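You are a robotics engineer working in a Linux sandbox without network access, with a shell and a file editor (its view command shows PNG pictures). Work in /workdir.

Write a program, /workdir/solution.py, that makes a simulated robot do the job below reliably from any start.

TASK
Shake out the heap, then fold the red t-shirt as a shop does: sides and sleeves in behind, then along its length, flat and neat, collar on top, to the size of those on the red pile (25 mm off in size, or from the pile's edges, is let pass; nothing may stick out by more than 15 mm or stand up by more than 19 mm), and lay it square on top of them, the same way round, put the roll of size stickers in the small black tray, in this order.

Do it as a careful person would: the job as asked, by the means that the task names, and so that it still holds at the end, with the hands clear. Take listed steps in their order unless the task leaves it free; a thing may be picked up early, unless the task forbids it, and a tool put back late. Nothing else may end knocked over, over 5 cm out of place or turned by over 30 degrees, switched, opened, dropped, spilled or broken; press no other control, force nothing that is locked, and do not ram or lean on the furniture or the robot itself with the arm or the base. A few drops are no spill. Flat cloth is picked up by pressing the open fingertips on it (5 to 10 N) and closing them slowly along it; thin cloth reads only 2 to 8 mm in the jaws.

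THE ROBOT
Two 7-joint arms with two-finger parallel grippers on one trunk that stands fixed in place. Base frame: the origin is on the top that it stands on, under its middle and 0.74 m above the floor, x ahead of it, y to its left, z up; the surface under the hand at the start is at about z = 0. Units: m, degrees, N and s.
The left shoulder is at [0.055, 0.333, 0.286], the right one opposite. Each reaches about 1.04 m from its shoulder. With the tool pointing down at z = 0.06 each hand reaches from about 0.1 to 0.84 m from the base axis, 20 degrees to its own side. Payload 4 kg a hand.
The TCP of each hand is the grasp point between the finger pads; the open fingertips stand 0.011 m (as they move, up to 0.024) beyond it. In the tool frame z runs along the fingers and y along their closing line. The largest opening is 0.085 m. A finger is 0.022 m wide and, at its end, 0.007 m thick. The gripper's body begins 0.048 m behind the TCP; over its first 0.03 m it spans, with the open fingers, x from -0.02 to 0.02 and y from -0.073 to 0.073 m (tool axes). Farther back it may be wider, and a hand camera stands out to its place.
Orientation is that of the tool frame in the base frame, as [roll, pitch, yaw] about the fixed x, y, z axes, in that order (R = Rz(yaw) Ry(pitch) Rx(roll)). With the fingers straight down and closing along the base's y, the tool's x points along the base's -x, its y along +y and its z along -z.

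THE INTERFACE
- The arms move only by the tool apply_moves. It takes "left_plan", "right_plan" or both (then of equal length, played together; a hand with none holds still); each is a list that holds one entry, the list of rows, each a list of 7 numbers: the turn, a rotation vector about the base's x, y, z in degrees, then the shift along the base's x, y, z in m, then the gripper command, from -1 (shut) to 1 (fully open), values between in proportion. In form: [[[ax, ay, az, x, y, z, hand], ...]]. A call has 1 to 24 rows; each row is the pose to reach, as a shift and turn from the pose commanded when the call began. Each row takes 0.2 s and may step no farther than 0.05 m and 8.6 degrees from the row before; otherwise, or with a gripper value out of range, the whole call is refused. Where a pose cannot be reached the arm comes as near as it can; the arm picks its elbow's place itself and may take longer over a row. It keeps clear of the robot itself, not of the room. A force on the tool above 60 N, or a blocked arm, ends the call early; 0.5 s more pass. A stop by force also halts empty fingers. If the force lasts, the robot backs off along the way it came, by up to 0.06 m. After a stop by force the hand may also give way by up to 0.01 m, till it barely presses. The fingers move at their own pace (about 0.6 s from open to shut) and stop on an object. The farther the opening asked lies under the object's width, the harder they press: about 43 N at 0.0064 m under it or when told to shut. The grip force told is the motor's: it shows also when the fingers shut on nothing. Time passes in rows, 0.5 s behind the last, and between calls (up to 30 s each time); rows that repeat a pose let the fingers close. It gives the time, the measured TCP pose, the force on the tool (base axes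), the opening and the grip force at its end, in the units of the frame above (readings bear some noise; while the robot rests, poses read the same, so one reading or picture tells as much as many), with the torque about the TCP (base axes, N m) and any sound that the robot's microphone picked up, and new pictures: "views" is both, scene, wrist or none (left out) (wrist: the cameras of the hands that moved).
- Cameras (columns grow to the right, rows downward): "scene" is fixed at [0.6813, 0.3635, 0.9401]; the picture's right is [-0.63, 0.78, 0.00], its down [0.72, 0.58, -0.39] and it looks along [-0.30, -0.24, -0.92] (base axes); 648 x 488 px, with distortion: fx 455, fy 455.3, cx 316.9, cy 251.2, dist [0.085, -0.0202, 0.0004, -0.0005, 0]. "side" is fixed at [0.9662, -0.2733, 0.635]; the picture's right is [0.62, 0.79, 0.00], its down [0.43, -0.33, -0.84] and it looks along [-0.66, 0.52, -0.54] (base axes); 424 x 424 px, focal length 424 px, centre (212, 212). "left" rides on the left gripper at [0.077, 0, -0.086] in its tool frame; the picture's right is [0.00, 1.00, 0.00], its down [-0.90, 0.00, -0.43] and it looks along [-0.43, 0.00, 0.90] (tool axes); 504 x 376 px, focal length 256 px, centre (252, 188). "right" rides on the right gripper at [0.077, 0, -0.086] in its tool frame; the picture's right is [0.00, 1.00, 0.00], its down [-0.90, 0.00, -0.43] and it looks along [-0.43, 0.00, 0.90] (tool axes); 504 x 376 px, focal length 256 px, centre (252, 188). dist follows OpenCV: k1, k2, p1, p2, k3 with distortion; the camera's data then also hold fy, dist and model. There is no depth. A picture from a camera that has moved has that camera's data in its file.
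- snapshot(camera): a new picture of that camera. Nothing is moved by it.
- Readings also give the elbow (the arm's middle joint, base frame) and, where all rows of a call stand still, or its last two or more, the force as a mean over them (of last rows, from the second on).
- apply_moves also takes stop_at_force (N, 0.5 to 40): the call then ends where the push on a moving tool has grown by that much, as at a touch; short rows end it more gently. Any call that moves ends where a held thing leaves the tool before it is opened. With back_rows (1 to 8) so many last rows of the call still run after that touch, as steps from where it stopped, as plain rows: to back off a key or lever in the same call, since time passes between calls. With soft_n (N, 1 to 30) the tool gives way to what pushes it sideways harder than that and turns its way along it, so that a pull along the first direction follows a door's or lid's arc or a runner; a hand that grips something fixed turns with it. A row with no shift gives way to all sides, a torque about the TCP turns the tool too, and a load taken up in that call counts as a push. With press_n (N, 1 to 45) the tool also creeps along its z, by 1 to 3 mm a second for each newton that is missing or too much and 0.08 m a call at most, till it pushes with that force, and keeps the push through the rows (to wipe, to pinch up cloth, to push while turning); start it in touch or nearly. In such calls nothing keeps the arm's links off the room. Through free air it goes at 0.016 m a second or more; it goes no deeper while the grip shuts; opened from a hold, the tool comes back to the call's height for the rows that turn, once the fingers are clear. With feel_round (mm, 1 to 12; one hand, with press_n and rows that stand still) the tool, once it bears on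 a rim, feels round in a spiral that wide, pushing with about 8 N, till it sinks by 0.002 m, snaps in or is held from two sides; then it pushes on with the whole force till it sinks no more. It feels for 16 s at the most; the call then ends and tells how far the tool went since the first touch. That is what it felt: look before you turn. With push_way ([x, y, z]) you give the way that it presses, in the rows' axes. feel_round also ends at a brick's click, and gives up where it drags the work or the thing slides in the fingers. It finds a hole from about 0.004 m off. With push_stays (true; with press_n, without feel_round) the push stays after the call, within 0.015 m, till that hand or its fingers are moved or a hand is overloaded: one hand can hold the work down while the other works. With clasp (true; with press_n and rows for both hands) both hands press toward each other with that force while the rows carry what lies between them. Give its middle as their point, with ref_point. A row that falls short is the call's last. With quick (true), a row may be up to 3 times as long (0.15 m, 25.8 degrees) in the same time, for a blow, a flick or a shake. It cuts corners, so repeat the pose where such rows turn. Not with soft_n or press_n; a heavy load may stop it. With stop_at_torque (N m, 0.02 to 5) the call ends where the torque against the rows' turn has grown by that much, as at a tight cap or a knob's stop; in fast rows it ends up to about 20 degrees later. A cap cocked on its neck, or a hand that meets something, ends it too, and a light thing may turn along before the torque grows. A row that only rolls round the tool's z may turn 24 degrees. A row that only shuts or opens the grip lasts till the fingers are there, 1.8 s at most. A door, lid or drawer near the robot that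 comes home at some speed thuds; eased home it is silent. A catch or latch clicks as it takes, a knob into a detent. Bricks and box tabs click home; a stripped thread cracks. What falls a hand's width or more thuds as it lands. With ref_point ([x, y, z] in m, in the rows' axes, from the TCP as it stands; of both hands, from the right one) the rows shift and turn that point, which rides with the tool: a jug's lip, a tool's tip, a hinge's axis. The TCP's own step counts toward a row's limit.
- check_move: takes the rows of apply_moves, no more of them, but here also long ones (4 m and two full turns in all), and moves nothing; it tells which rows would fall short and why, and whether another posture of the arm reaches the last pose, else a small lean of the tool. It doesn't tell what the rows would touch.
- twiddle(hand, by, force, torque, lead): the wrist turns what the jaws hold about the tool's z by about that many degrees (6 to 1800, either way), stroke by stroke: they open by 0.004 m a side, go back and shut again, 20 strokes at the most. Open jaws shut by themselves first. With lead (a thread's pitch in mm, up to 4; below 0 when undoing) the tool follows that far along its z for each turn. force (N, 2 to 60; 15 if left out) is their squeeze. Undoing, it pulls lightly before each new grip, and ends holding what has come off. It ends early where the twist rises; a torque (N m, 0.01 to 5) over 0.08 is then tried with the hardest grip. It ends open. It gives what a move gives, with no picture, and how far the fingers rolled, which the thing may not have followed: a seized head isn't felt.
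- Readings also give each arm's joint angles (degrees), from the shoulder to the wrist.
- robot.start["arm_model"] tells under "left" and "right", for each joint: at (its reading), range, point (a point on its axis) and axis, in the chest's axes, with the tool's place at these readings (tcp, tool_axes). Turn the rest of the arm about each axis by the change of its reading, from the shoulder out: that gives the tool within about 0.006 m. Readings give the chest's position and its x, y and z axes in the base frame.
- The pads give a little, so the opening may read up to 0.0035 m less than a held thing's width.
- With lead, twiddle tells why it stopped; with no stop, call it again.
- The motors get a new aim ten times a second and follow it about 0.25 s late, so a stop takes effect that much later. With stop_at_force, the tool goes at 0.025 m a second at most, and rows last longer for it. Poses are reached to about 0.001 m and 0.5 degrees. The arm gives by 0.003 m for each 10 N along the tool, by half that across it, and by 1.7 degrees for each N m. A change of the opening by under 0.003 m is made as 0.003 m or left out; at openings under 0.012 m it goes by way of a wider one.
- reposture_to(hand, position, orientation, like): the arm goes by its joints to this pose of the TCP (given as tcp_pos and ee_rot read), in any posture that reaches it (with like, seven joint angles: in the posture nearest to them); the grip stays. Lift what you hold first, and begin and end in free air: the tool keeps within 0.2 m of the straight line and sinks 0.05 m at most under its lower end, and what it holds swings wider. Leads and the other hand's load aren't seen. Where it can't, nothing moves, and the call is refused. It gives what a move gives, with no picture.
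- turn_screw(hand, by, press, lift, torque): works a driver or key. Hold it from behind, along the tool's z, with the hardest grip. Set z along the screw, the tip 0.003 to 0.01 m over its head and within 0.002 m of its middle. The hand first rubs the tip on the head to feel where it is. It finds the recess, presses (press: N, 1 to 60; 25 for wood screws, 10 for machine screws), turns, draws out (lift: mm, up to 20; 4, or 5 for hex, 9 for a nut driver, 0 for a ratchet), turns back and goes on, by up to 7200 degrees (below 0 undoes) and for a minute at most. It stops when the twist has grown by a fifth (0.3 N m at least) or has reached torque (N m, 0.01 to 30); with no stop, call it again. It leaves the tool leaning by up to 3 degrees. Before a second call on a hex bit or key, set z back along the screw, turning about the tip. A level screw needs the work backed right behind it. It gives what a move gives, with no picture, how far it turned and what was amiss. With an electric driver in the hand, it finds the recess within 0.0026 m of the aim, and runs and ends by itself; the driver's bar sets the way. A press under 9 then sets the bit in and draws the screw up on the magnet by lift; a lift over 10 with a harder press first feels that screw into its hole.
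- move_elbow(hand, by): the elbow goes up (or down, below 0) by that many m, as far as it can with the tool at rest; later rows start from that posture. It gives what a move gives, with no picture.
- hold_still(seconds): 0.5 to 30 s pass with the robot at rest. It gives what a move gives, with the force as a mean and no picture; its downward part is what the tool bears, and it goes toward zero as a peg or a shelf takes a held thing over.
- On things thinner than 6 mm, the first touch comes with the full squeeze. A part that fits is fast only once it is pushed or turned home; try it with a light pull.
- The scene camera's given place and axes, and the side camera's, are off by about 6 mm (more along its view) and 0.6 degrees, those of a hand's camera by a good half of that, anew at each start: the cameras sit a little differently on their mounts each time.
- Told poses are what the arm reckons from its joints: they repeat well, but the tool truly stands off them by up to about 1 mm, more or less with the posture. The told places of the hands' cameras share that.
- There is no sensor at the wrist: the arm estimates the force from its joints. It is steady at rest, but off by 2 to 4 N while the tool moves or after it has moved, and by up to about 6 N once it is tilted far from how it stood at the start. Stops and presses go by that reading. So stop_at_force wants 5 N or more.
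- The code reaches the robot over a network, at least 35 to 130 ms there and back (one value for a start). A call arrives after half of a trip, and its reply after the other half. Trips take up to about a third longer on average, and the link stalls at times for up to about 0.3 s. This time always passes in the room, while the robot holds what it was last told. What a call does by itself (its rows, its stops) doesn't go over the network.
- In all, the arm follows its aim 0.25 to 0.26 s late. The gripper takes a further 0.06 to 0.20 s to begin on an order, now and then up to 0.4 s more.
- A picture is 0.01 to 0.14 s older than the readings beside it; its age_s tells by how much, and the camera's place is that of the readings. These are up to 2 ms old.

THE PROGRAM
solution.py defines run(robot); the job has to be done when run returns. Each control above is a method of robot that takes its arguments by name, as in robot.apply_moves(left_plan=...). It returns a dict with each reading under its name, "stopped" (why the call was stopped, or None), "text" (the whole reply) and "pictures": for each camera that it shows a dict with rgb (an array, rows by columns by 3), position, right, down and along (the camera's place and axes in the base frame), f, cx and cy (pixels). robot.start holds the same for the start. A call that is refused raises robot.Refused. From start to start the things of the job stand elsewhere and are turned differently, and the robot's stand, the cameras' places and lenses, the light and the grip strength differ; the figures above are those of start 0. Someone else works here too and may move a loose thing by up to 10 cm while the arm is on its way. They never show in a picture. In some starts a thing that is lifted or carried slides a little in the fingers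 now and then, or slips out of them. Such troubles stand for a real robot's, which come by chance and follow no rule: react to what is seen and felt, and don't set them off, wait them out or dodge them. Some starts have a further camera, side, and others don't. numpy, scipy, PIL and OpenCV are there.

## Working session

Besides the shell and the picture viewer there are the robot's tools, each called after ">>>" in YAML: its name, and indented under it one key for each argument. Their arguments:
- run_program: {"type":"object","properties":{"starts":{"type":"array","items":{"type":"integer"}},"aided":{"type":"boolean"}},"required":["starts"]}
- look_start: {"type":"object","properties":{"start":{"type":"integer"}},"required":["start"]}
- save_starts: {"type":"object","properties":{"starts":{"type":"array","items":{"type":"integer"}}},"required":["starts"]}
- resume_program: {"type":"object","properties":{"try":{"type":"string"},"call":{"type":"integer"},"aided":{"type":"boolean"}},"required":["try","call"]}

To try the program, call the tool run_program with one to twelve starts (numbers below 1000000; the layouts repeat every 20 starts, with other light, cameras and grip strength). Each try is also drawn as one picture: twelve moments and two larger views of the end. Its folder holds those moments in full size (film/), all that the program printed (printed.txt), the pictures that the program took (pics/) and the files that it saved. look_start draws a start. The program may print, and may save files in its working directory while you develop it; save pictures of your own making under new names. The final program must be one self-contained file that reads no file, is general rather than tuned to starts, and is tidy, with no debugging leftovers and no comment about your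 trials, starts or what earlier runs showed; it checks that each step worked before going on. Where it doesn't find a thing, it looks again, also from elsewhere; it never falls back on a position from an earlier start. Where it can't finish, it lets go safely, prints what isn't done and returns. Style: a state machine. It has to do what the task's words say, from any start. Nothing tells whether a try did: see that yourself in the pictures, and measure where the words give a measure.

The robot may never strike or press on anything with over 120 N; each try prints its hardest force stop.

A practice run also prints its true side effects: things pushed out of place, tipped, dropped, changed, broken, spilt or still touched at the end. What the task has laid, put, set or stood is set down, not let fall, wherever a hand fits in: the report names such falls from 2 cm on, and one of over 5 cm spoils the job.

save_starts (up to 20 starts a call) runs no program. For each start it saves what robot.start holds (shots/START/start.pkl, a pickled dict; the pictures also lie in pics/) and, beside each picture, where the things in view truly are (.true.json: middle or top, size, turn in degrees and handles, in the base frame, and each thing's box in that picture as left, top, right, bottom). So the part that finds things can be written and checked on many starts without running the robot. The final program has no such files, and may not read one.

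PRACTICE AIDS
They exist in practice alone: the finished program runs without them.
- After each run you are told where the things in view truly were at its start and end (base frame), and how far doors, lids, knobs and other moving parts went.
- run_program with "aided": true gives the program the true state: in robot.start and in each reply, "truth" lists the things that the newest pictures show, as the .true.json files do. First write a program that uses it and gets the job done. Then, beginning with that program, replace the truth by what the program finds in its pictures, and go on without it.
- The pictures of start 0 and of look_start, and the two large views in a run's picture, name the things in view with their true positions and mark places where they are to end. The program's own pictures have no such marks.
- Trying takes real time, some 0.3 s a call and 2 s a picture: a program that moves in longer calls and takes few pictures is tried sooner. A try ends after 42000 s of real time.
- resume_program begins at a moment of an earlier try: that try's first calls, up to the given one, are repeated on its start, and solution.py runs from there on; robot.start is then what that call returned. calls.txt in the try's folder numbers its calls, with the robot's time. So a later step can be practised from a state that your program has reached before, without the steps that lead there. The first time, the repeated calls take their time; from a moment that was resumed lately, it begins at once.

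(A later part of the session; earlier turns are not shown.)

View /workdir/pics/m0.png

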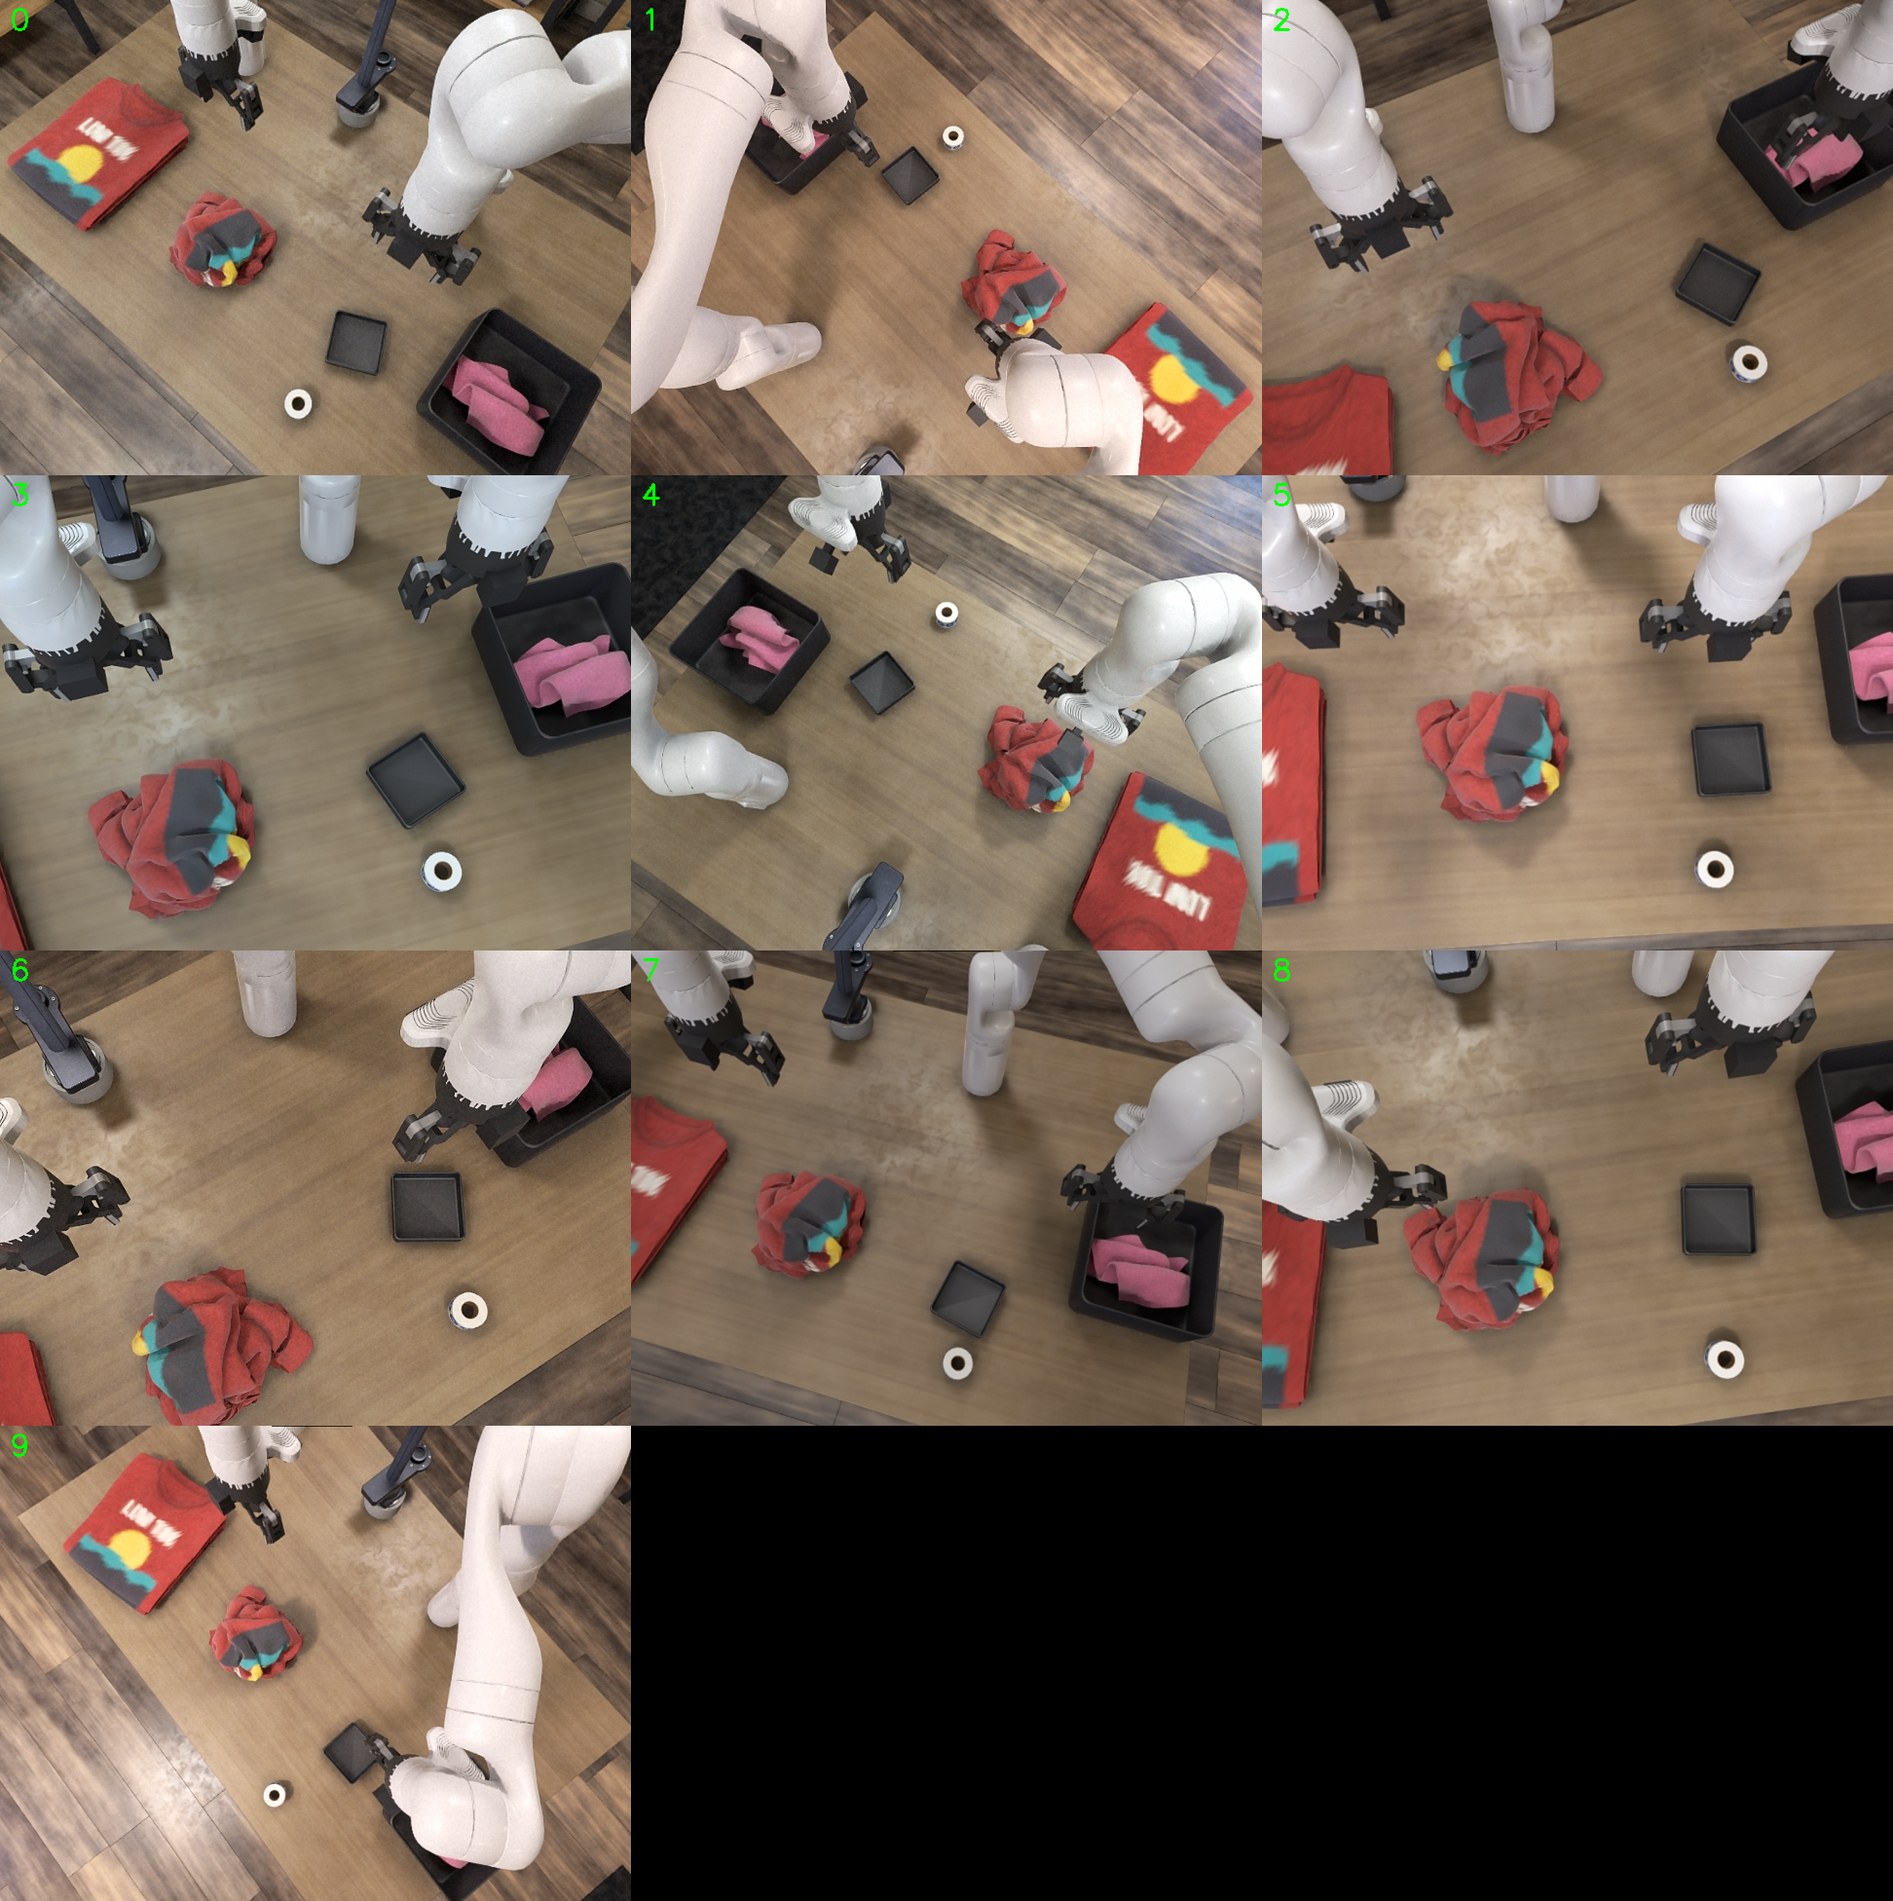

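View /workdir/pics/m1.png

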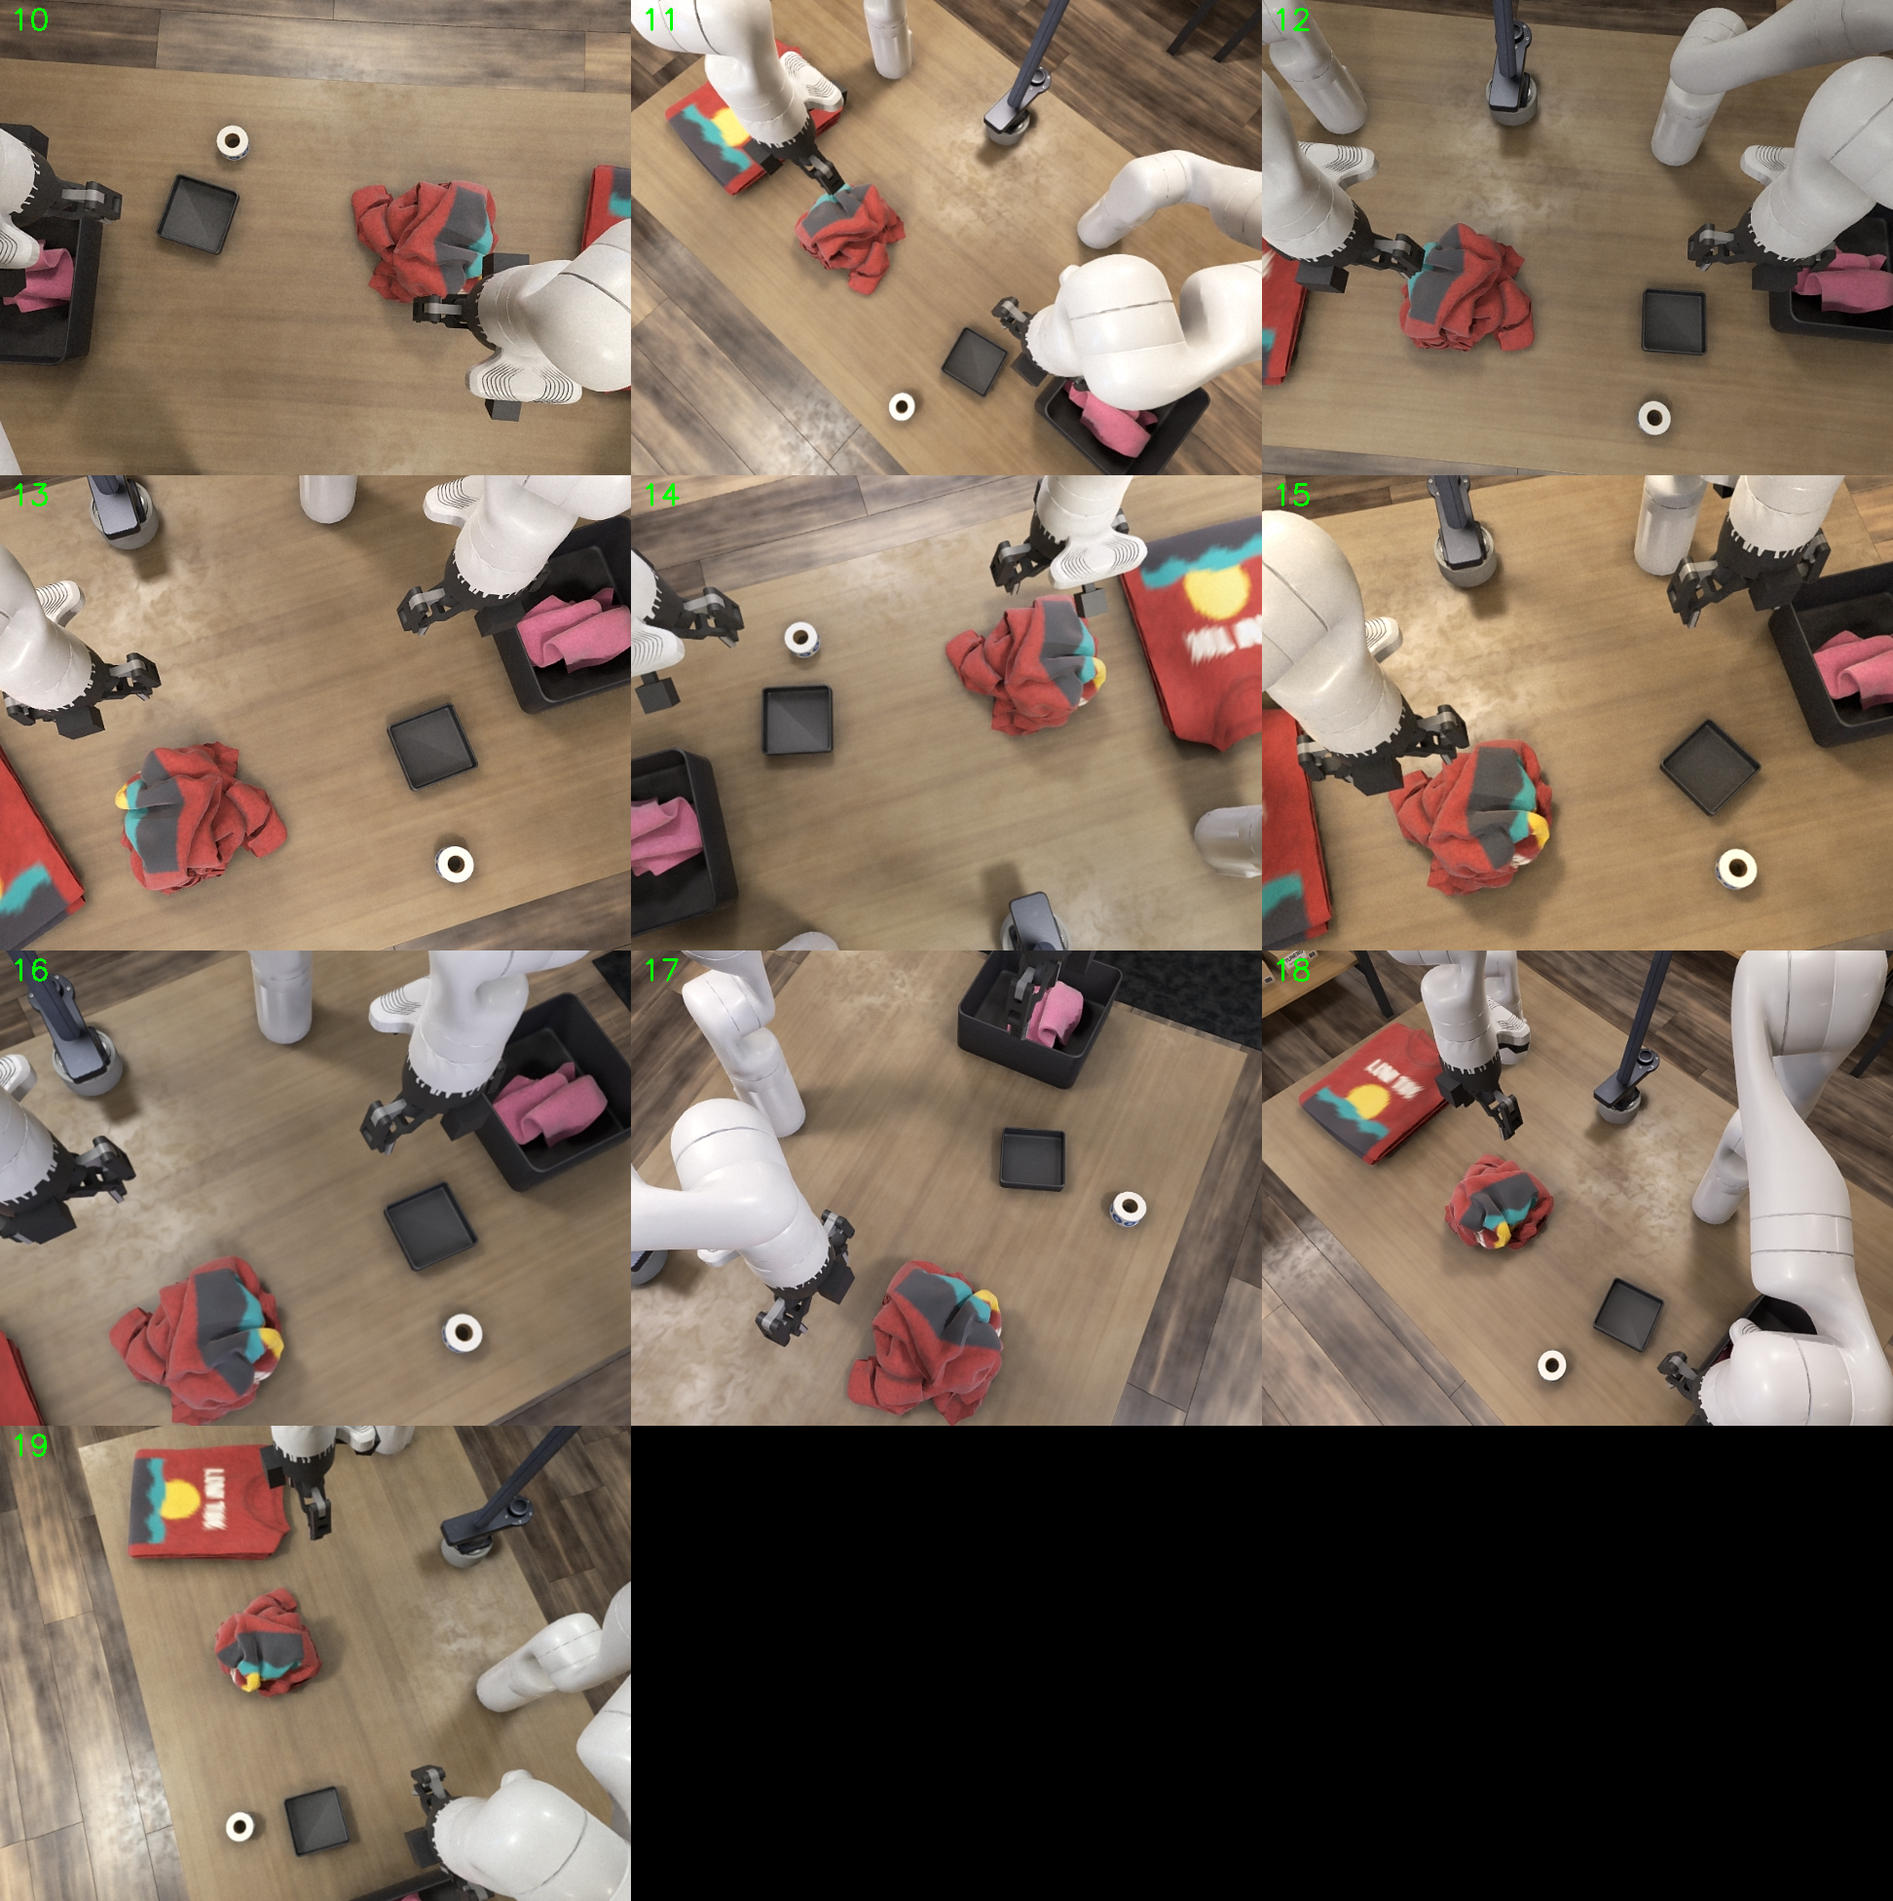

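```bash
cd /workdir; python3 - <<'E'
import json,glob
for s in range(20):
    th={}
    for f in glob.glob(f'shots/{s}/pics/*.true.json'):
        for t in json.load(open(f))['things']: th[t['name']]=t
    print(s,'; '.join(f"{n[:12]} {t.get('centre',t.get('top'))} {t.get('size','')} {t.get('yaw','')}" for n,t in sorted(th.items()) if n not in('band tray','pink face towel')))
E
```

```text
0 red t-shirt [0.494, -0.005, 0.041]  ; roll of size [0.647, 0.333, 0.014] [0.052, 0.052, 0.028] 79.0; small black  [0.481, 0.351, 0.013] [0.11, 0.11, 0.025] 115.0; towel basket [0.395, 0.62, 0.05] [0.22, 0.24, 0.1] 90.0
1 red t-shirt [0.506, 0.065, 0.041]  ; roll of size [0.672, 0.435, 0.014] [0.052, 0.052, 0.028] 79.0; small black  [0.526, 0.441, 0.013] [0.11, 0.11, 0.025] 85.0; towel basket [0.395, 0.72, 0.05] [0.22, 0.24, 0.1] 90.0
2 folded red t [0.515, -0.288, 0.009] [0.286, 0.372, 0.02] 69.0; red t-shirt [0.506, 0.065, 0.041]  ; roll of size [0.67, 0.409, 0.014] [0.052, 0.052, 0.028] 83.0; small black  [0.535, 0.445, 0.013] [0.11, 0.11, 0.025] -150.0; towel basket [0.395, 0.72, 0.05] [0.22, 0.24, 0.1] 90.0
3 red t-shirt [0.494, -0.005, 0.041]  ; roll of size [0.642, 0.337, 0.014] [0.052, 0.052, 0.028] 95.0; small black  [0.505, 0.343, 0.013] [0.11, 0.11, 0.025] 108.0; towel basket [0.395, 0.62, 0.05] [0.22, 0.24, 0.1] 90.0
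4 folded red t [0.335, -0.459, 0.029] [0.286, 0.372, 0.02] 95.0; red t-shirt [0.406, -0.135, 0.041]  ; roll of size [0.598, 0.216, 0.014] [0.052, 0.052, 0.028] 114.0; small black  [0.379, 0.248, 0.013] [0.11, 0.11, 0.025] 71.0; towel basket [0.295, 0.52, 0.05] [0.22, 0.24, 0.1] 90.0
5 folded red t [0.51, -0.219, 0.009] [0.286, 0.372, 0.02] 89.0; red t-shirt [0.494, 0.195, 0.041]  ; roll of size [0.69, 0.504, 0.014] [0.052, 0.052, 0.028] 123.0; small black  [0.528, 0.548, 0.013] [0.11, 0.11, 0.025] 90.0
6 red t-shirt [0.506, -0.035, 0.041]  ; roll of size [0.659, 0.32, 0.014] [0.052, 0.052, 0.028] 102.0; small black  [0.494, 0.361, 0.013] [0.11, 0.11, 0.025] 59.0; towel basket [0.395, 0.62, 0.05] [0.22, 0.24, 0.1] 90.0
7 folded red t [0.508, -0.28, 0.029] [0.286, 0.372, 0.02] 82.0; red t-shirt [0.494, 0.095, 0.041]  ; roll of size [0.665, 0.439, 0.014] [0.052, 0.052, 0.028] 81.0; small black  [0.548, 0.428, 0.013] [0.11, 0.11, 0.025] -12.0; towel basket [0.395, 0.72, 0.05] [0.22, 0.24, 0.1] 90.0
8 folded red t [0.463, -0.398, 0.029] [0.286, 0.372, 0.02] 80.0; red t-shirt [0.494, -0.005, 0.041]  ; roll of size [0.695, 0.315, 0.014] [0.052, 0.052, 0.028] 81.0; small black  [0.489, 0.347, 0.013] [0.11, 0.11, 0.025] 81.0
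9 red t-shirt [0.494, 0.095, 0.041]  ; roll of size [0.69, 0.423, 0.014] [0.052, 0.052, 0.028] 84.0; small black  [0.479, 0.463, 0.013] [0.11, 0.11, 0.025] 94.0; towel basket [0.395, 0.72, 0.05] [0.22, 0.24, 0.1] 90.0
10 red t-shirt [0.506, -0.035, 0.041]  ; roll of size [0.652, 0.304, 0.014] [0.052, 0.052, 0.028] 72.0; small black  [0.526, 0.353, 0.013] [0.11, 0.11, 0.025] 76.0; towel basket [0.395, 0.62, 0.05] [0.22, 0.24, 0.1] 90.0
11 red t-shirt [0.456, -0.085, 0.041]  ; roll of size [0.646, 0.263, 0.014] [0.052, 0.052, 0.028] 84.0; small black  [0.478, 0.314, 0.013] [0.11, 0.11, 0.025] 102.0; towel basket [0.345, 0.57, 0.05] [0.22, 0.24, 0.1] 90.0
12 red t-shirt [0.406, -0.035, 0.041]  ; roll of size [0.581, 0.313, 0.014] [0.052, 0.052, 0.028] 112.0; small black  [0.416, 0.341, 0.013] [0.11, 0.11, 0.025] 92.0; towel basket [0.295, 0.62, 0.05] [0.22, 0.24, 0.1] 90.0
13 folded red t [0.436, -0.39, 0.029] [0.286, 0.372, 0.02] 107.0; red t-shirt [0.506, -0.035, 0.041]  ; roll of size [0.693, 0.326, 0.014] [0.052, 0.052, 0.028] 105.0; small black  [0.516, 0.354, 0.013] [0.11, 0.11, 0.025] 93.0; towel basket [0.395, 0.62, 0.05] [0.22, 0.24, 0.1] 90.0
14 folded red t [0.36, -0.448, 0.009] [0.286, 0.372, 0.02] 86.0; red t-shirt [0.406, -0.135, 0.041]  ; roll of size [0.555, 0.221, 0.014] [0.052, 0.052, 0.028] 111.0; small black  [0.426, 0.261, 0.013] [0.11, 0.11, 0.025] 77.0; towel basket [0.295, 0.52, 0.05] [0.22, 0.24, 0.1] 90.0
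15 folded red t [0.377, -0.43, 0.029] [0.286, 0.372, 0.02] 95.0; red t-shirt [0.444, -0.055, 0.041]  ; roll of size [0.606, 0.279, 0.014] [0.052, 0.052, 0.028] 51.0; small black  [0.454, 0.291, 0.013] [0.11, 0.11, 0.025] 119.0; towel basket [0.345, 0.57, 0.05] [0.22, 0.24, 0.1] 90.0
16 red t-shirt [0.494, -0.005, 0.041]  ; roll of size [0.656, 0.321, 0.014] [0.052, 0.052, 0.028] 84.0; small black  [0.496, 0.363, 0.013] [0.11, 0.11, 0.025] 87.0; towel basket [0.395, 0.62, 0.05] [0.22, 0.24, 0.1] 90.0
17 folded red t [0.54, -0.274, 0.009] [0.286, 0.372, 0.02] 84.0; red t-shirt [0.494, 0.095, 0.041]  ; roll of size [0.687, 0.43, 0.014] [0.052, 0.052, 0.028] 80.0; small black  [0.509, 0.447, 0.013] [0.11, 0.11, 0.025] 112.0; towel basket [0.395, 0.72, 0.05] [0.22, 0.24, 0.1] 90.0
18 red t-shirt [0.394, -0.005, 0.041]  ; roll of size [0.551, 0.308, 0.014] [0.052, 0.052, 0.028] 100.0; small black  [0.378, 0.35, 0.013] [0.11, 0.11, 0.025] 106.0; towel basket [0.295, 0.62, 0.05] [0.22, 0.24, 0.1] 90.0
19 red t-shirt [0.494, 0.095, 0.041]  ; roll of size [0.651, 0.421, 0.014] [0.052, 0.052, 0.028] 77.0; small black  [0.507, 0.457, 0.013] [0.11, 0.11, 0.025] 86.0; towel basket [0.395, 0.72, 0.05] [0.22, 0.24, 0.1] 90.0
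```

```bash
cd /workdir; mkdir -p src; cat > src/base.py <<'E'
import numpy as np, cv2, time, json, pickle
from scipy.spatial.transform import Rotation as Rot

def down(yaw=0.0, tilt=0.0, tilt_dir=0.0):
    R = Rot.from_euler('z', yaw, degrees=True) * Rot.from_euler('xyz', [180, 0, 180], degrees=True)
    a = np.radians(tilt_dir)
    return Rot.from_rotvec(np.radians(tilt) * np.array([np.sin(a), -np.cos(a), 0])) * R

class Bot:
    def __init__(s, robot):
        s.r = robot; s.last = robot.start
        s.g = {h: float(np.clip(s.last[h+'_grip_width']/0.0425-1,-1,1)) for h in ('left','right')}
        for h in s.g:
            if s.g[h] < -0.6: s.g[h] = -1.0
    def pos(s, h): return np.array(s.last[h + '_tcp_pos'])
    def rot(s, h): return Rot.from_euler('xyz', s.last[h + '_ee_rot'], degrees=True)
    def move(s, step=0.045, n=None, hold=0, **kw):
        T = {h: kw.pop(h) for h in ('left', 'right') if h in kw}
        T = {h: (np.array(t[0], float) if t[0] is not None else s.pos(h), t[1] if len(t) > 1 and t[1] is not None else s.rot(h), t[2] if len(t) > 2 else s.g[h]) for h, t in T.items()}
        N = 1
        for h, (p, R, g) in T.items():
            N = max(N, int(np.ceil(np.linalg.norm(p - s.pos(h)) / step)), int(np.ceil(np.degrees((R * s.rot(h).inv()).magnitude()) / (24 if kw.get('quick') else 8))))
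        N = max(N, n or 1)
        views = kw.pop('views', None)
        while N > 0:
            k = min(N, 24 - hold)
            plans = {}
            for h, (p, R, g) in T.items():
                d = p - s.pos(h); w = np.degrees((R * s.rot(h).inv()).as_rotvec())
                rows = [[*(w * i / N), *(d * i / N), s.g[h] + (g - s.g[h]) * i / N] for i in range(1, k + 1)]
                if k == N: rows += [rows[-1]] * hold
                s.g[h] = rows[-1][6]
                plans[h + '_plan'] = [[[float(v) for v in r] for r in rows]]
            if k == N and views: plans['views'] = views
            s.last = s.r.apply_moves(**plans, **kw)
            N -= k
            if s.last['stopped']:
                print('stopped', s.last['stopped']); break
        return s.last
    def show(s, tag=''):
        L = s.last
        print(tag, 't=%.1f' % L['clock'], *[(h[0], L[h+'_tcp_pos'], L[h+'_force'], L[h+'_grip_width']) for h in ('left','right')])
        for t in L.get('truth', []) or []:
            if isinstance(t, dict) and t.get('name') == 'red t-shirt': print('   ', t)
E
cat > src/e1.py <<'E'
def run(robot):
    b = Bot(robot)
    print(robot.start['truth'])
    t0=time.time()
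    b.move(left=([0.35,0.35,0.45],down()), right=([0.3,-0.4,0.45],down()), views='both'); b.show('a')
    print(b.last.keys()); print(b.last['text']); print(b.last['truth'])
    b.move(right=([0.49,0.0,0.25],down()), views='wrist')
    b.move(right=([0.49,0.0,0.08],down())); b.show('down')
    b.move(right=(None,None,-1),n=4,hold=2); b.show('closed'); print(b.last['text'])
    b.move(right=([0.49,0.0,0.4],down()), views='both'); b.show('up')
    b.move(right=([0.42,0.0,0.7],down()), views='both'); b.show('up')
    robot.snapshot(camera='side')
    print(time.time()-t0)
E
cat src/base.py src/e1.py > solution.py
```

```text
(no output)
```

>>> run_program:
  starts: [0]
  aided: true

```text
start 0: the program ran to its end; ended at 17 s after 7 calls; force stops 0; side effects: band tee is still touched; picture: runs/002_start0/film.png
truly, at the start (base frame, m): red t-shirt middle [0.494, -0.005, 0.041], its own corners (two of the hem, then the upper outer ends) [[0.399, -0.018, 0.009], [0.502, 0.017, 0.001], [0.408, -0.112, 0.008], [0.419, 0.059, 0.001]], the middle of its top edge [0.6, -0.039, 0.004], 12% lying open; roll of size stickers middle [0.647, 0.333, 0.014], turned 79.0 degrees; band tray top [0.481, 0.351, 0.004], turned 115.0 degrees; small black tray middle [0.481, 0.351, 0.013], turned 115.0 degrees; pink face towel middle [0.41, 0.616, 0.033], its own corners [[0.42, 0.584, 0.007], [0.365, 0.708, 0.027], [0.468, 0.6, 0.007], [0.384, 0.518, 0.043]], 18% lying open; towel basket middle [0.395, 0.62, 0.05], turned 90.0 degrees
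truly, at the end (base frame, m): red t-shirt middle [0.468, 0.013, 0.335], its own corners (two of the hem, then the upper outer ends) [[0.374, -0.035, 0.267], [0.454, 0.01, 0.34], [0.485, -0.04, 0.161], [0.382, 0.04, 0.165]], the middle of its top edge [0.488, 0.055, 0.161], 9% lying open; roll of size stickers middle [0.647, 0.333, 0.014], turned 79.0 degrees; band tray top [0.481, 0.351, 0.004], turned 115.0 degrees
.008], [0.419, -0.134, 0.009], [0.597, -0.076, 0.009]], 'top_z': 0.117, 'own_corners': [[0.399, -0.018, 0.009], [0.502, 0.017, 0.001], [0.408, -0.112, 0.008], [0.419, 0.059, 0.001]], 'lies_open': 0.12, 'neck': [0.6, -0.04, 0.004]}
closed t=11.3 ('l', [0.3502, 0.3498, 0.4495], [-1.4, -1.3, 0.1], 0.0852) ('r', [0.4902, -0.0007, 0.0812], [1.2, 0.0, 0.8], 0.0108)
    {'name': 'red t-shirt', 'centre': [0.495, -0.002, 0.036], 'corners': [[0.566, 0.069, 0.049], [0.392, 0.06, 0.008], [0.422, -0.134, 0.009], [0.596, -0.076, 0.009]], 'top_z': 0.116, 'own_corners': [[0.399, -0.018, 0.009], [0.502, 0.017, 0.001], [0.41, -0.112, 0.008], [0.417, 0.061, 0.001]], 'lies_open': 0.12, 'neck': [0.601, -0.039, 0.004]}
clock: 11.3
left_tcp_pos: [0.3502, 0.3498, 0.4495]
left_ee_rot: [-180.0, 0.1, 180.0]
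left_force: [-1.4, -1.3, 0.1]
left_mean force: [-1.42, -1.23, 0.1]
left_wrist_torque: [0.01, -0.29, -0.09]
left_grip_width: 0.0852
left_gripper_force: 0.0
left_joint angles: [-70.1, 30.9, -114.8, 81.6, 29.8, 109.7, 142.7]
left_elbow: [0.1179, 0.5341, 0.65]
right_tcp_pos: [0.4902, -0.0007, 0.0812]
right_ee_rot: [-179.9, 0.1, 179.9]
right_force: [1.2, 0.0, 0.8]
right_mean force: [1.17, 0.25, 0.62]
right_wrist_torque: [-0.2, 0.26, 0.11]
right_grip_width: 0.0108
right_gripper_force: 42.8
right_joint angles: [54.0, 46.8, 29.4, 84.7, -25.6, 55.3, 162.2]
right_elbow: [0.2458, -0.084, 0.572]
right joints allow a turn about the tool's z of: [360.0, -70.0]
chest position: [-0.0001, 0.0, 0.2859]
chest axes: [[1.0, 0.0, 0.0], [0.0, 1.0, 0.0], [0.0, 0.0, 1.0]]
up t=13.6 ('l', [0.3502, 0.3498, 0.4495], [-1.3, -1.2, 0.0], 0.0852) ('r', [0.4896, 0.0005, 0.3994], [0.6, -0.7, -2.6], 0.0108)
    {'name': 'red t-shirt', 'centre': [0.483, 0.01, 0.26], 'corners': [[0.458, 0.123, 0.117], [0.354, 0.006, 0.216], [0.552, -0.084, 0.098], [0.6, 0.003, 0.361]], 'top_z': 0.428, 'own_corners': [[0.381, -0.033, 0.197], [0.468, 0.01, 0.265], [0.507, -0.065, 0.09], [0.395, 0.036, 0.091]], 'lies_open': 0.1, 'neck': [0.503, 0.049, 0.084]}
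up t=16.6 ('l', [0.3502, 0.3498, 0.4495], [-1.4, -1.2, 0.1], 0.0852) ('r', [0.4718, -0.001, 0.4752], [0.4, -0.7, -3.1], 0.0108)
    {'name': 'red t-shirt', 'centre': [0.468, 0.013, 0.335], 'corners': [[0.463, 0.131, 0.187], [0.339, 0.007, 0.288], [0.425, -0.07, 0.346], [0.583, -0.011, 0.465]], 'top_z': 0.503, 'own_corners': [[0.375, -0.035, 0.267], [0.454, 0.01, 0.34], [0.488, -0.04, 0.161], [0.383, 0.04, 0.164]], 'lies_open': 0.1, 'neck': [0.489, 0.056, 0.161]}
381.5387547016144
```

```bash
cd /workdir; ls -R runs/002_start0; cat runs/002_start0/calls.txt; head -c 5000 runs/002_start0/printed.txt
```

```text
runs/002_start0:
calls.txt
film
film.png
pics
printed.txt
solution.py

runs/002_start0/film:
00_0s.png
01_0s.png
02_3s.png
03_3s.png
04_11s.png
05_11s.png
06_14s.png
07_14s.png
08_17s.png
09_17s.png
10_17s.png
11_17s.png

runs/002_start0/pics:
000_left.json
000_left.png
000_right.json
000_right.png
000_scene.json
000_scene.png
000_side.json
000_side.png
001_left.json
001_left.png
001_right.json
001_right.png
001_scene.json
001_scene.png
002_right.json
002_right.png
006_right.json
006_right.png
006_scene.json
006_scene.png
007_right.json
007_right.png
007_scene.json
007_scene.png
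008_side.json
008_side.png
1 2.9 s apply_moves
2 5.9 s apply_moves
3 7.3 s apply_moves
4 11.3 s apply_moves
5 13.6 s apply_moves
6 16.6 s apply_moves
7 16.8 s snapshot
[{'name': 'red t-shirt', 'centre': [0.494, -0.005, 0.041], 'corners': [[0.559, 0.08, 0.058], [0.394, 0.059, 0.008], [0.419, -0.134, 0.009], [0.597, -0.076, 0.009]], 'top_z': 0.131, 'own_corners': [[0.399, -0.018, 0.009], [0.502, 0.017, 0.001], [0.408, -0.112, 0.008], [0.419, 0.059, 0.001]], 'lies_open': 0.12, 'neck': [0.6, -0.039, 0.004]}, {'name': 'roll of size stickers', 'centre': [0.647, 0.333, 0.014], 'size': [0.052, 0.052, 0.028], 'yaw': 79.0, 'tilt': 0, 'foot_top_z': [0.0, 0.028]}, {'name': 'band tray', 'top': [0.481, 0.351, 0.004], 'size': [0.104, 0.104], 'yaw': 115.0}, {'name': 'small black tray', 'centre': [0.481, 0.351, 0.013], 'size': [0.11, 0.11, 0.025], 'yaw': 115.0, 'tilt': 0, 'foot_top_z': [0.0, 0.025]}, {'name': 'pink face towel', 'centre': [0.41, 0.616, 0.033], 'corners': [[0.365, 0.708, 0.027], [0.374, 0.52, 0.01], [0.445, 0.521, 0.024], [0.445, 0.713, 0.027]], 'top_z': 0.079, 'own_corners': [[0.42, 0.584, 0.007], [0.365, 0.708, 0.027], [0.468, 0.6, 0.007], [0.384, 0.518, 0.043]], 'lies_open': 0.18}, {'name': 'towel basket', 'centre': [0.395, 0.62, 0.05], 'size': [0.22, 0.24, 0.1], 'yaw': 90.0, 'tilt': 0, 'foot_top_z': [0.0, 0.1]}]
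a t=2.9 ('l', [0.3502, 0.3499, 0.4496], [-1.3, -1.4, 0.2], 0.0852) ('r', [0.2999, -0.4001, 0.4494], [1.1, 1.3, -1.0], 0.0852)
    {'name': 'red t-shirt', 'centre': [0.494, -0.005, 0.041], 'corners': [[0.559, 0.08, 0.058], [0.394, 0.059, 0.008], [0.419, -0.134, 0.009], [0.597, -0.076, 0.009]], 'top_z': 0.131, 'own_corners': [[0.399, -0.018, 0.009], [0.502, 0.017, 0.001], [0.408, -0.112, 0.008], [0.419, 0.059, 0.001]], 'lies_open': 0.12, 'neck': [0.6, -0.039, 0.004]}
dict_keys(['stopped', 'text', 'clock', 'left_tcp_pos', 'left_ee_rot', 'left_force', 'left_wrist_torque', 'left_grip_width', 'left_gripper_force', 'left_joint angles', 'left_elbow', 'right_tcp_pos', 'right_ee_rot', 'right_force', 'right_wrist_torque', 'right_grip_width', 'right_gripper_force', 'right_joint angles', 'right_elbow', "left joints allow a turn about the tool's z of", "right joints allow a turn about the tool's z of", 'chest position', 'chest axes', 'truth', 'pictures'])
clock: 2.9
left_tcp_pos: [0.3502, 0.3499, 0.4496]
left_ee_rot: [-179.9, 0.2, 180.0]
left_force: [-1.3, -1.4, 0.2]
left_wrist_torque: [0.0, -0.27, -0.08]
left_grip_width: 0.0852
left_gripper_force: 0.0
left_joint angles: [-70.2, 30.9, -114.9, 81.7, 29.8, 109.6, 142.7]
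left_elbow: [0.1178, 0.5339, 0.6501]
right_tcp_pos: [0.2999, -0.4001, 0.4494]
right_ee_rot: [179.8, 0.0, -179.9]
right_force: [1.1, 1.3, -1.0]
right_wrist_torque: [-0.11, 0.21, 0.1]
right_grip_width: 0.0852
right_gripper_force: 0.0
right_joint angles: [54.1, -17.4, 47.9, 88.9, 12.9, 102.6, 175.4]
right_elbow: [-0.0052, -0.432, 0.6888]
left joints allow a turn about the tool's z of: [40.0, -360.0]
right joints allow a turn about the tool's z of: [360.0, -30.0]
chest position: [-0.0001, 0.0, 0.2859]
chest axes: [[1.0, 0.0, 0.0], [0.0, 1.0, 0.0], [0.0, 0.0, 1.0]]
[{'name': 'red t-shirt', 'centre': [0.494, -0.005, 0.041], 'corners': [[0.559, 0.08, 0.058], [0.394, 0.059, 0.008], [0.419, -0.134, 0.009], [0.597, -0.076, 0.009]], 'top_z': 0.131, 'own_corners': [[0.399, -0.018, 0.009], [0.502, 0.017, 0.001], [0.408, -0.112, 0.008], [0.419, 0.059, 0.001]], 'lies_open': 0.12, 'neck': [0.6, -0.039, 0.004]}, {'name': 'roll of size stickers', 'centre': [0.647, 0.333, 0.014], 'size': [0.052, 0.052, 0.028], 'yaw': 79.0, 'tilt': 0, 'foot_top_z': [0.0, 0.028]}, {'name': 'band tray', 'top': [0.481, 0.351, 0.004], 'size': [0.104, 0.104], 'yaw': 115.0}]
down t=7.3 ('l', [0.3502, 0.3498, 0.4495], [-1.5, -1.2, 0.1], 0.0852) ('r', [0.49, 0.0003, 0.0812], [1.3, -0.2, 0.6], 0.0852)
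    {'name': 'red t-shirt', 'centre': [0.495, -0.005, 0.038], 'corners': [[0.56, 0.08, 0.059], [0.394, 0.059, 0.008], [0.419, -0.134, 0.009], [0.597, -0.076, 0.009]], 'top_z': 0.117, 'own_corners': [[0.399, -0.018, 0.009], [0.502, 0.017, 0.001], [0.408, -0.112, 0.008], [0.419, 0.059, 0.001]], 'lies_open': 0.12, 'neck': [0.6, -0.04, 0.004]}
closed t=11.3 ('l', [0.3502, 0.3498, 0.4495], [-1.4, -1.3, 0.1], 0.0852) ('r', [0.4902, -0.0007, 0.0812], [1.2, 0.0, 0.8], 0.0108)
    {'name': 'red t-shirt', 'centre': [0.495, -0.002, 0.036], 'corners': [[0.566, 0.069, 0.049], [0.392, 0.06, 0.008], [0.422, -0.134, 0.009], [0.596, -0.076, 0.009]], 'top_z': 0.116, 'own_corners': [[0.399, -0.018, 0.009], [0.502, 0.017, 0.001], [0.41, -0.112, 0.008], [0.417, 0.061, 0.001]], 'lies_open': 0.12, 'neck': [0.601, -0.039, 0.004]}
clock: 11.3
left_tcp_pos: [0.3502, 0.3498, 0.4495]
left_ee_rot: [-180.0, 0.1, 180.0]
left_force: [-1.4, -1.3, 0.1]
left_mean force: [-1.42, -1.23, 0.1]
left_wrist_torque: [0.01, -0.29, -0.09]
left_grip_width: 0.0852
left_gripper_force: 0.0
left_joint angles: [-70.1, 30.9, -114.8, 81.6, 29.8, 109.7, 142.7]
left_elbow: [0.1179, 0.5341, 0.65]
right_tcp_pos: [0.4902, -0.0007, 0.0812]
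right_ee_rot: [-179.9, 0.1, 179.9]
right_force: [1.2, 0.0, 0.8]
right_mean force: [1.17, 0.25, 0.62]
right_wrist_torque: [-0.2, 0.
```

View /workdir/runs/002_start0/film.png

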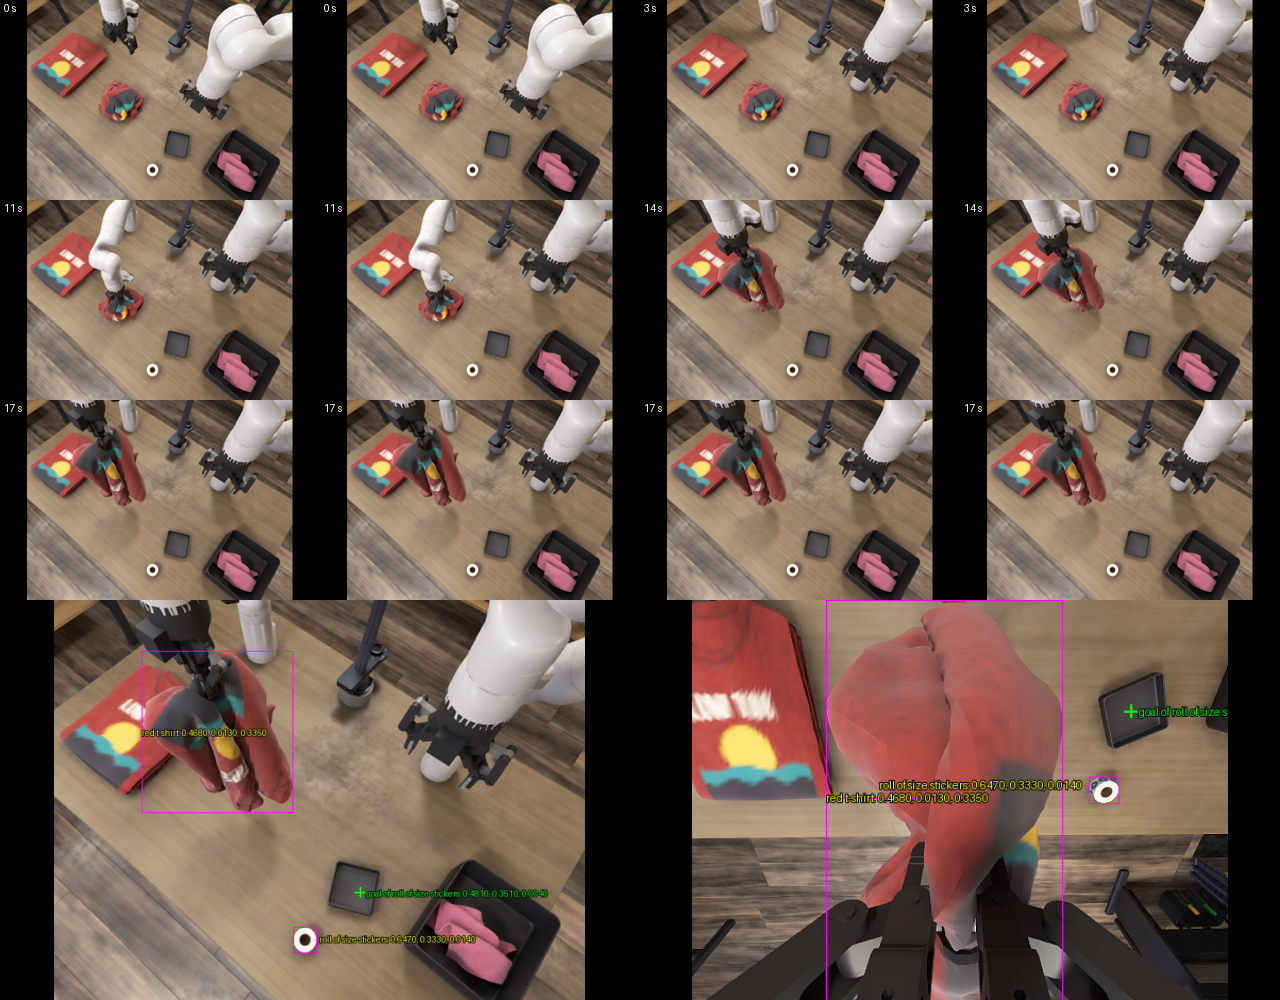

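```bash
cd /workdir; cat > dev.py <<'E'
import numpy as np, cv2, json, glob, pickle, os
def load(path):
    c=json.load(open(path[:-4]+'.json')); 
    c={k:(np.array(v) if isinstance(v,list) else v) for k,v in c.items()}
    c['rgb']=cv2.imread(path)[:,:,::-1].copy(); return c
def project(c,P):
    d=P-c['position']; z=d@c['along']; zz=np.maximum(z,1e-3); x=d@c['right']/zz; y=d@c['down']/zz
    if 'dist' in c:
        k1,k2,p1,p2,k3=c['dist']; r2=np.minimum(x*x+y*y,1.5); g=1+k1*r2+k2*r2**2+k3*r2**3
        x,y=x*g+2*p1*x*y+p2*(r2+2*x*x),y*g+p1*(r2+2*y*y)+2*p2*x*y
    return np.stack([c['cx']+c['f']*x,c['cy']+c.get('fy',c['f'])*y],-1)
def top(c,z=0,x=(-0.1,0.9),y=(-0.7,0.7),res=0.0015,grid=True):
    X,Y=np.meshgrid(np.arange(x[1],x[0],-res),np.arange(y[1],y[0],-res),indexing='ij')
    uv=project(c,np.stack([X,Y,X*0+z],-1)).astype(np.float32)
    im=cv2.remap(c['rgb'][:,:,::-1],uv[...,0],uv[...,1],cv2.INTER_CUBIC).copy()
    if grid:
        for v in np.arange(-1,1.01,0.1):
            r=int((x[1]-v)/res); q=int((y[1]-v)/res)
            if 0<=r<im.shape[0]: im[r,::4]=(255,255,0); cv2.putText(im,'%.1f'%v,(0,r),0,0.4,(0,255,255))
            if 0<=q<im.shape[1]: im[::4,q]=(255,255,0); cv2.putText(im,'%.1f'%v,(q,10),0,0.4,(0,255,255))
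    return im
def sheet(ims,cols,out,w=None):
    if w: ims=[cv2.resize(i,(w,int(i.shape[0]*w/i.shape[1])),interpolation=cv2.INTER_AREA) for i in ims]
    H=max(i.shape[0] for i in ims); W=max(i.shape[1] for i in ims)
    rows=-(-len(ims)//cols); S=np.zeros((H*rows,W*cols,3),np.uint8)
    for k,i in enumerate(ims): S[k//cols*H:k//cols*H+i.shape[0],k%cols*W:k%cols*W+i.shape[1]]=i
    cv2.imwrite(out,S)
def lab(im,t):
    im=np.ascontiguousarray(im); cv2.putText(im,t,(4,18),0,0.6,(0,0,0),4); cv2.putText(im,t,(4,18),0,0.6,(0,255,0),1); return im
E
python3 - <<'E'
from dev import *
a=top(load('runs/002_start0/pics/001_scene.png'),0.0,x=(-0.15,0.85),y=(-0.75,0.8),res=0.0016)
b=top(load('runs/002_start0/pics/001_right.png'),0.04,x=(0.2,0.75),y=(-0.65,-0.15),res=0.0009)
c=cv2.imread('runs/002_start0/pics/008_side.png')
sheet([a,np.hstack([b,cv2.resize(c,(b.shape[0],b.shape[0]))])],1,'pics/a.png')
E
cat shots/4/pics/*.true.json | python3 -c "
import sys,re
print(set(re.findall(r'\{\"name\": \"folded[^}]*\}',sys.stdin.read())))"
```

```text
{'{"name": "folded red t-shirt", "centre": [0.335, -0.459, 0.029], "size": [0.286, 0.372, 0.02], "yaw": 95.0, "tilt": 0, "foot_top_z": [0.02, 0.039], "box": [0, 0, 122, 179]}', '{"name": "folded red t-shirt", "centre": [0.335, -0.459, 0.029], "size": [0.286, 0.372, 0.02], "yaw": 95.0, "tilt": 0, "foot_top_z": [0.02, 0.039], "box": [0, 282, 65, 424]}', '{"name": "folded red t-shirt", "centre": [0.335, -0.459, 0.029], "size": [0.286, 0.372, 0.02], "yaw": 95.0, "tilt": 0, "foot_top_z": [0.02, 0.039]}', '{"name": "folded red t-shirt", "centre": [0.335, -0.459, 0.029], "size": [0.286, 0.372, 0.02], "yaw": 95.0, "tilt": 0, "foot_top_z": [0.02, 0.039], "box": [452, 304, 637, 511]}'}
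```

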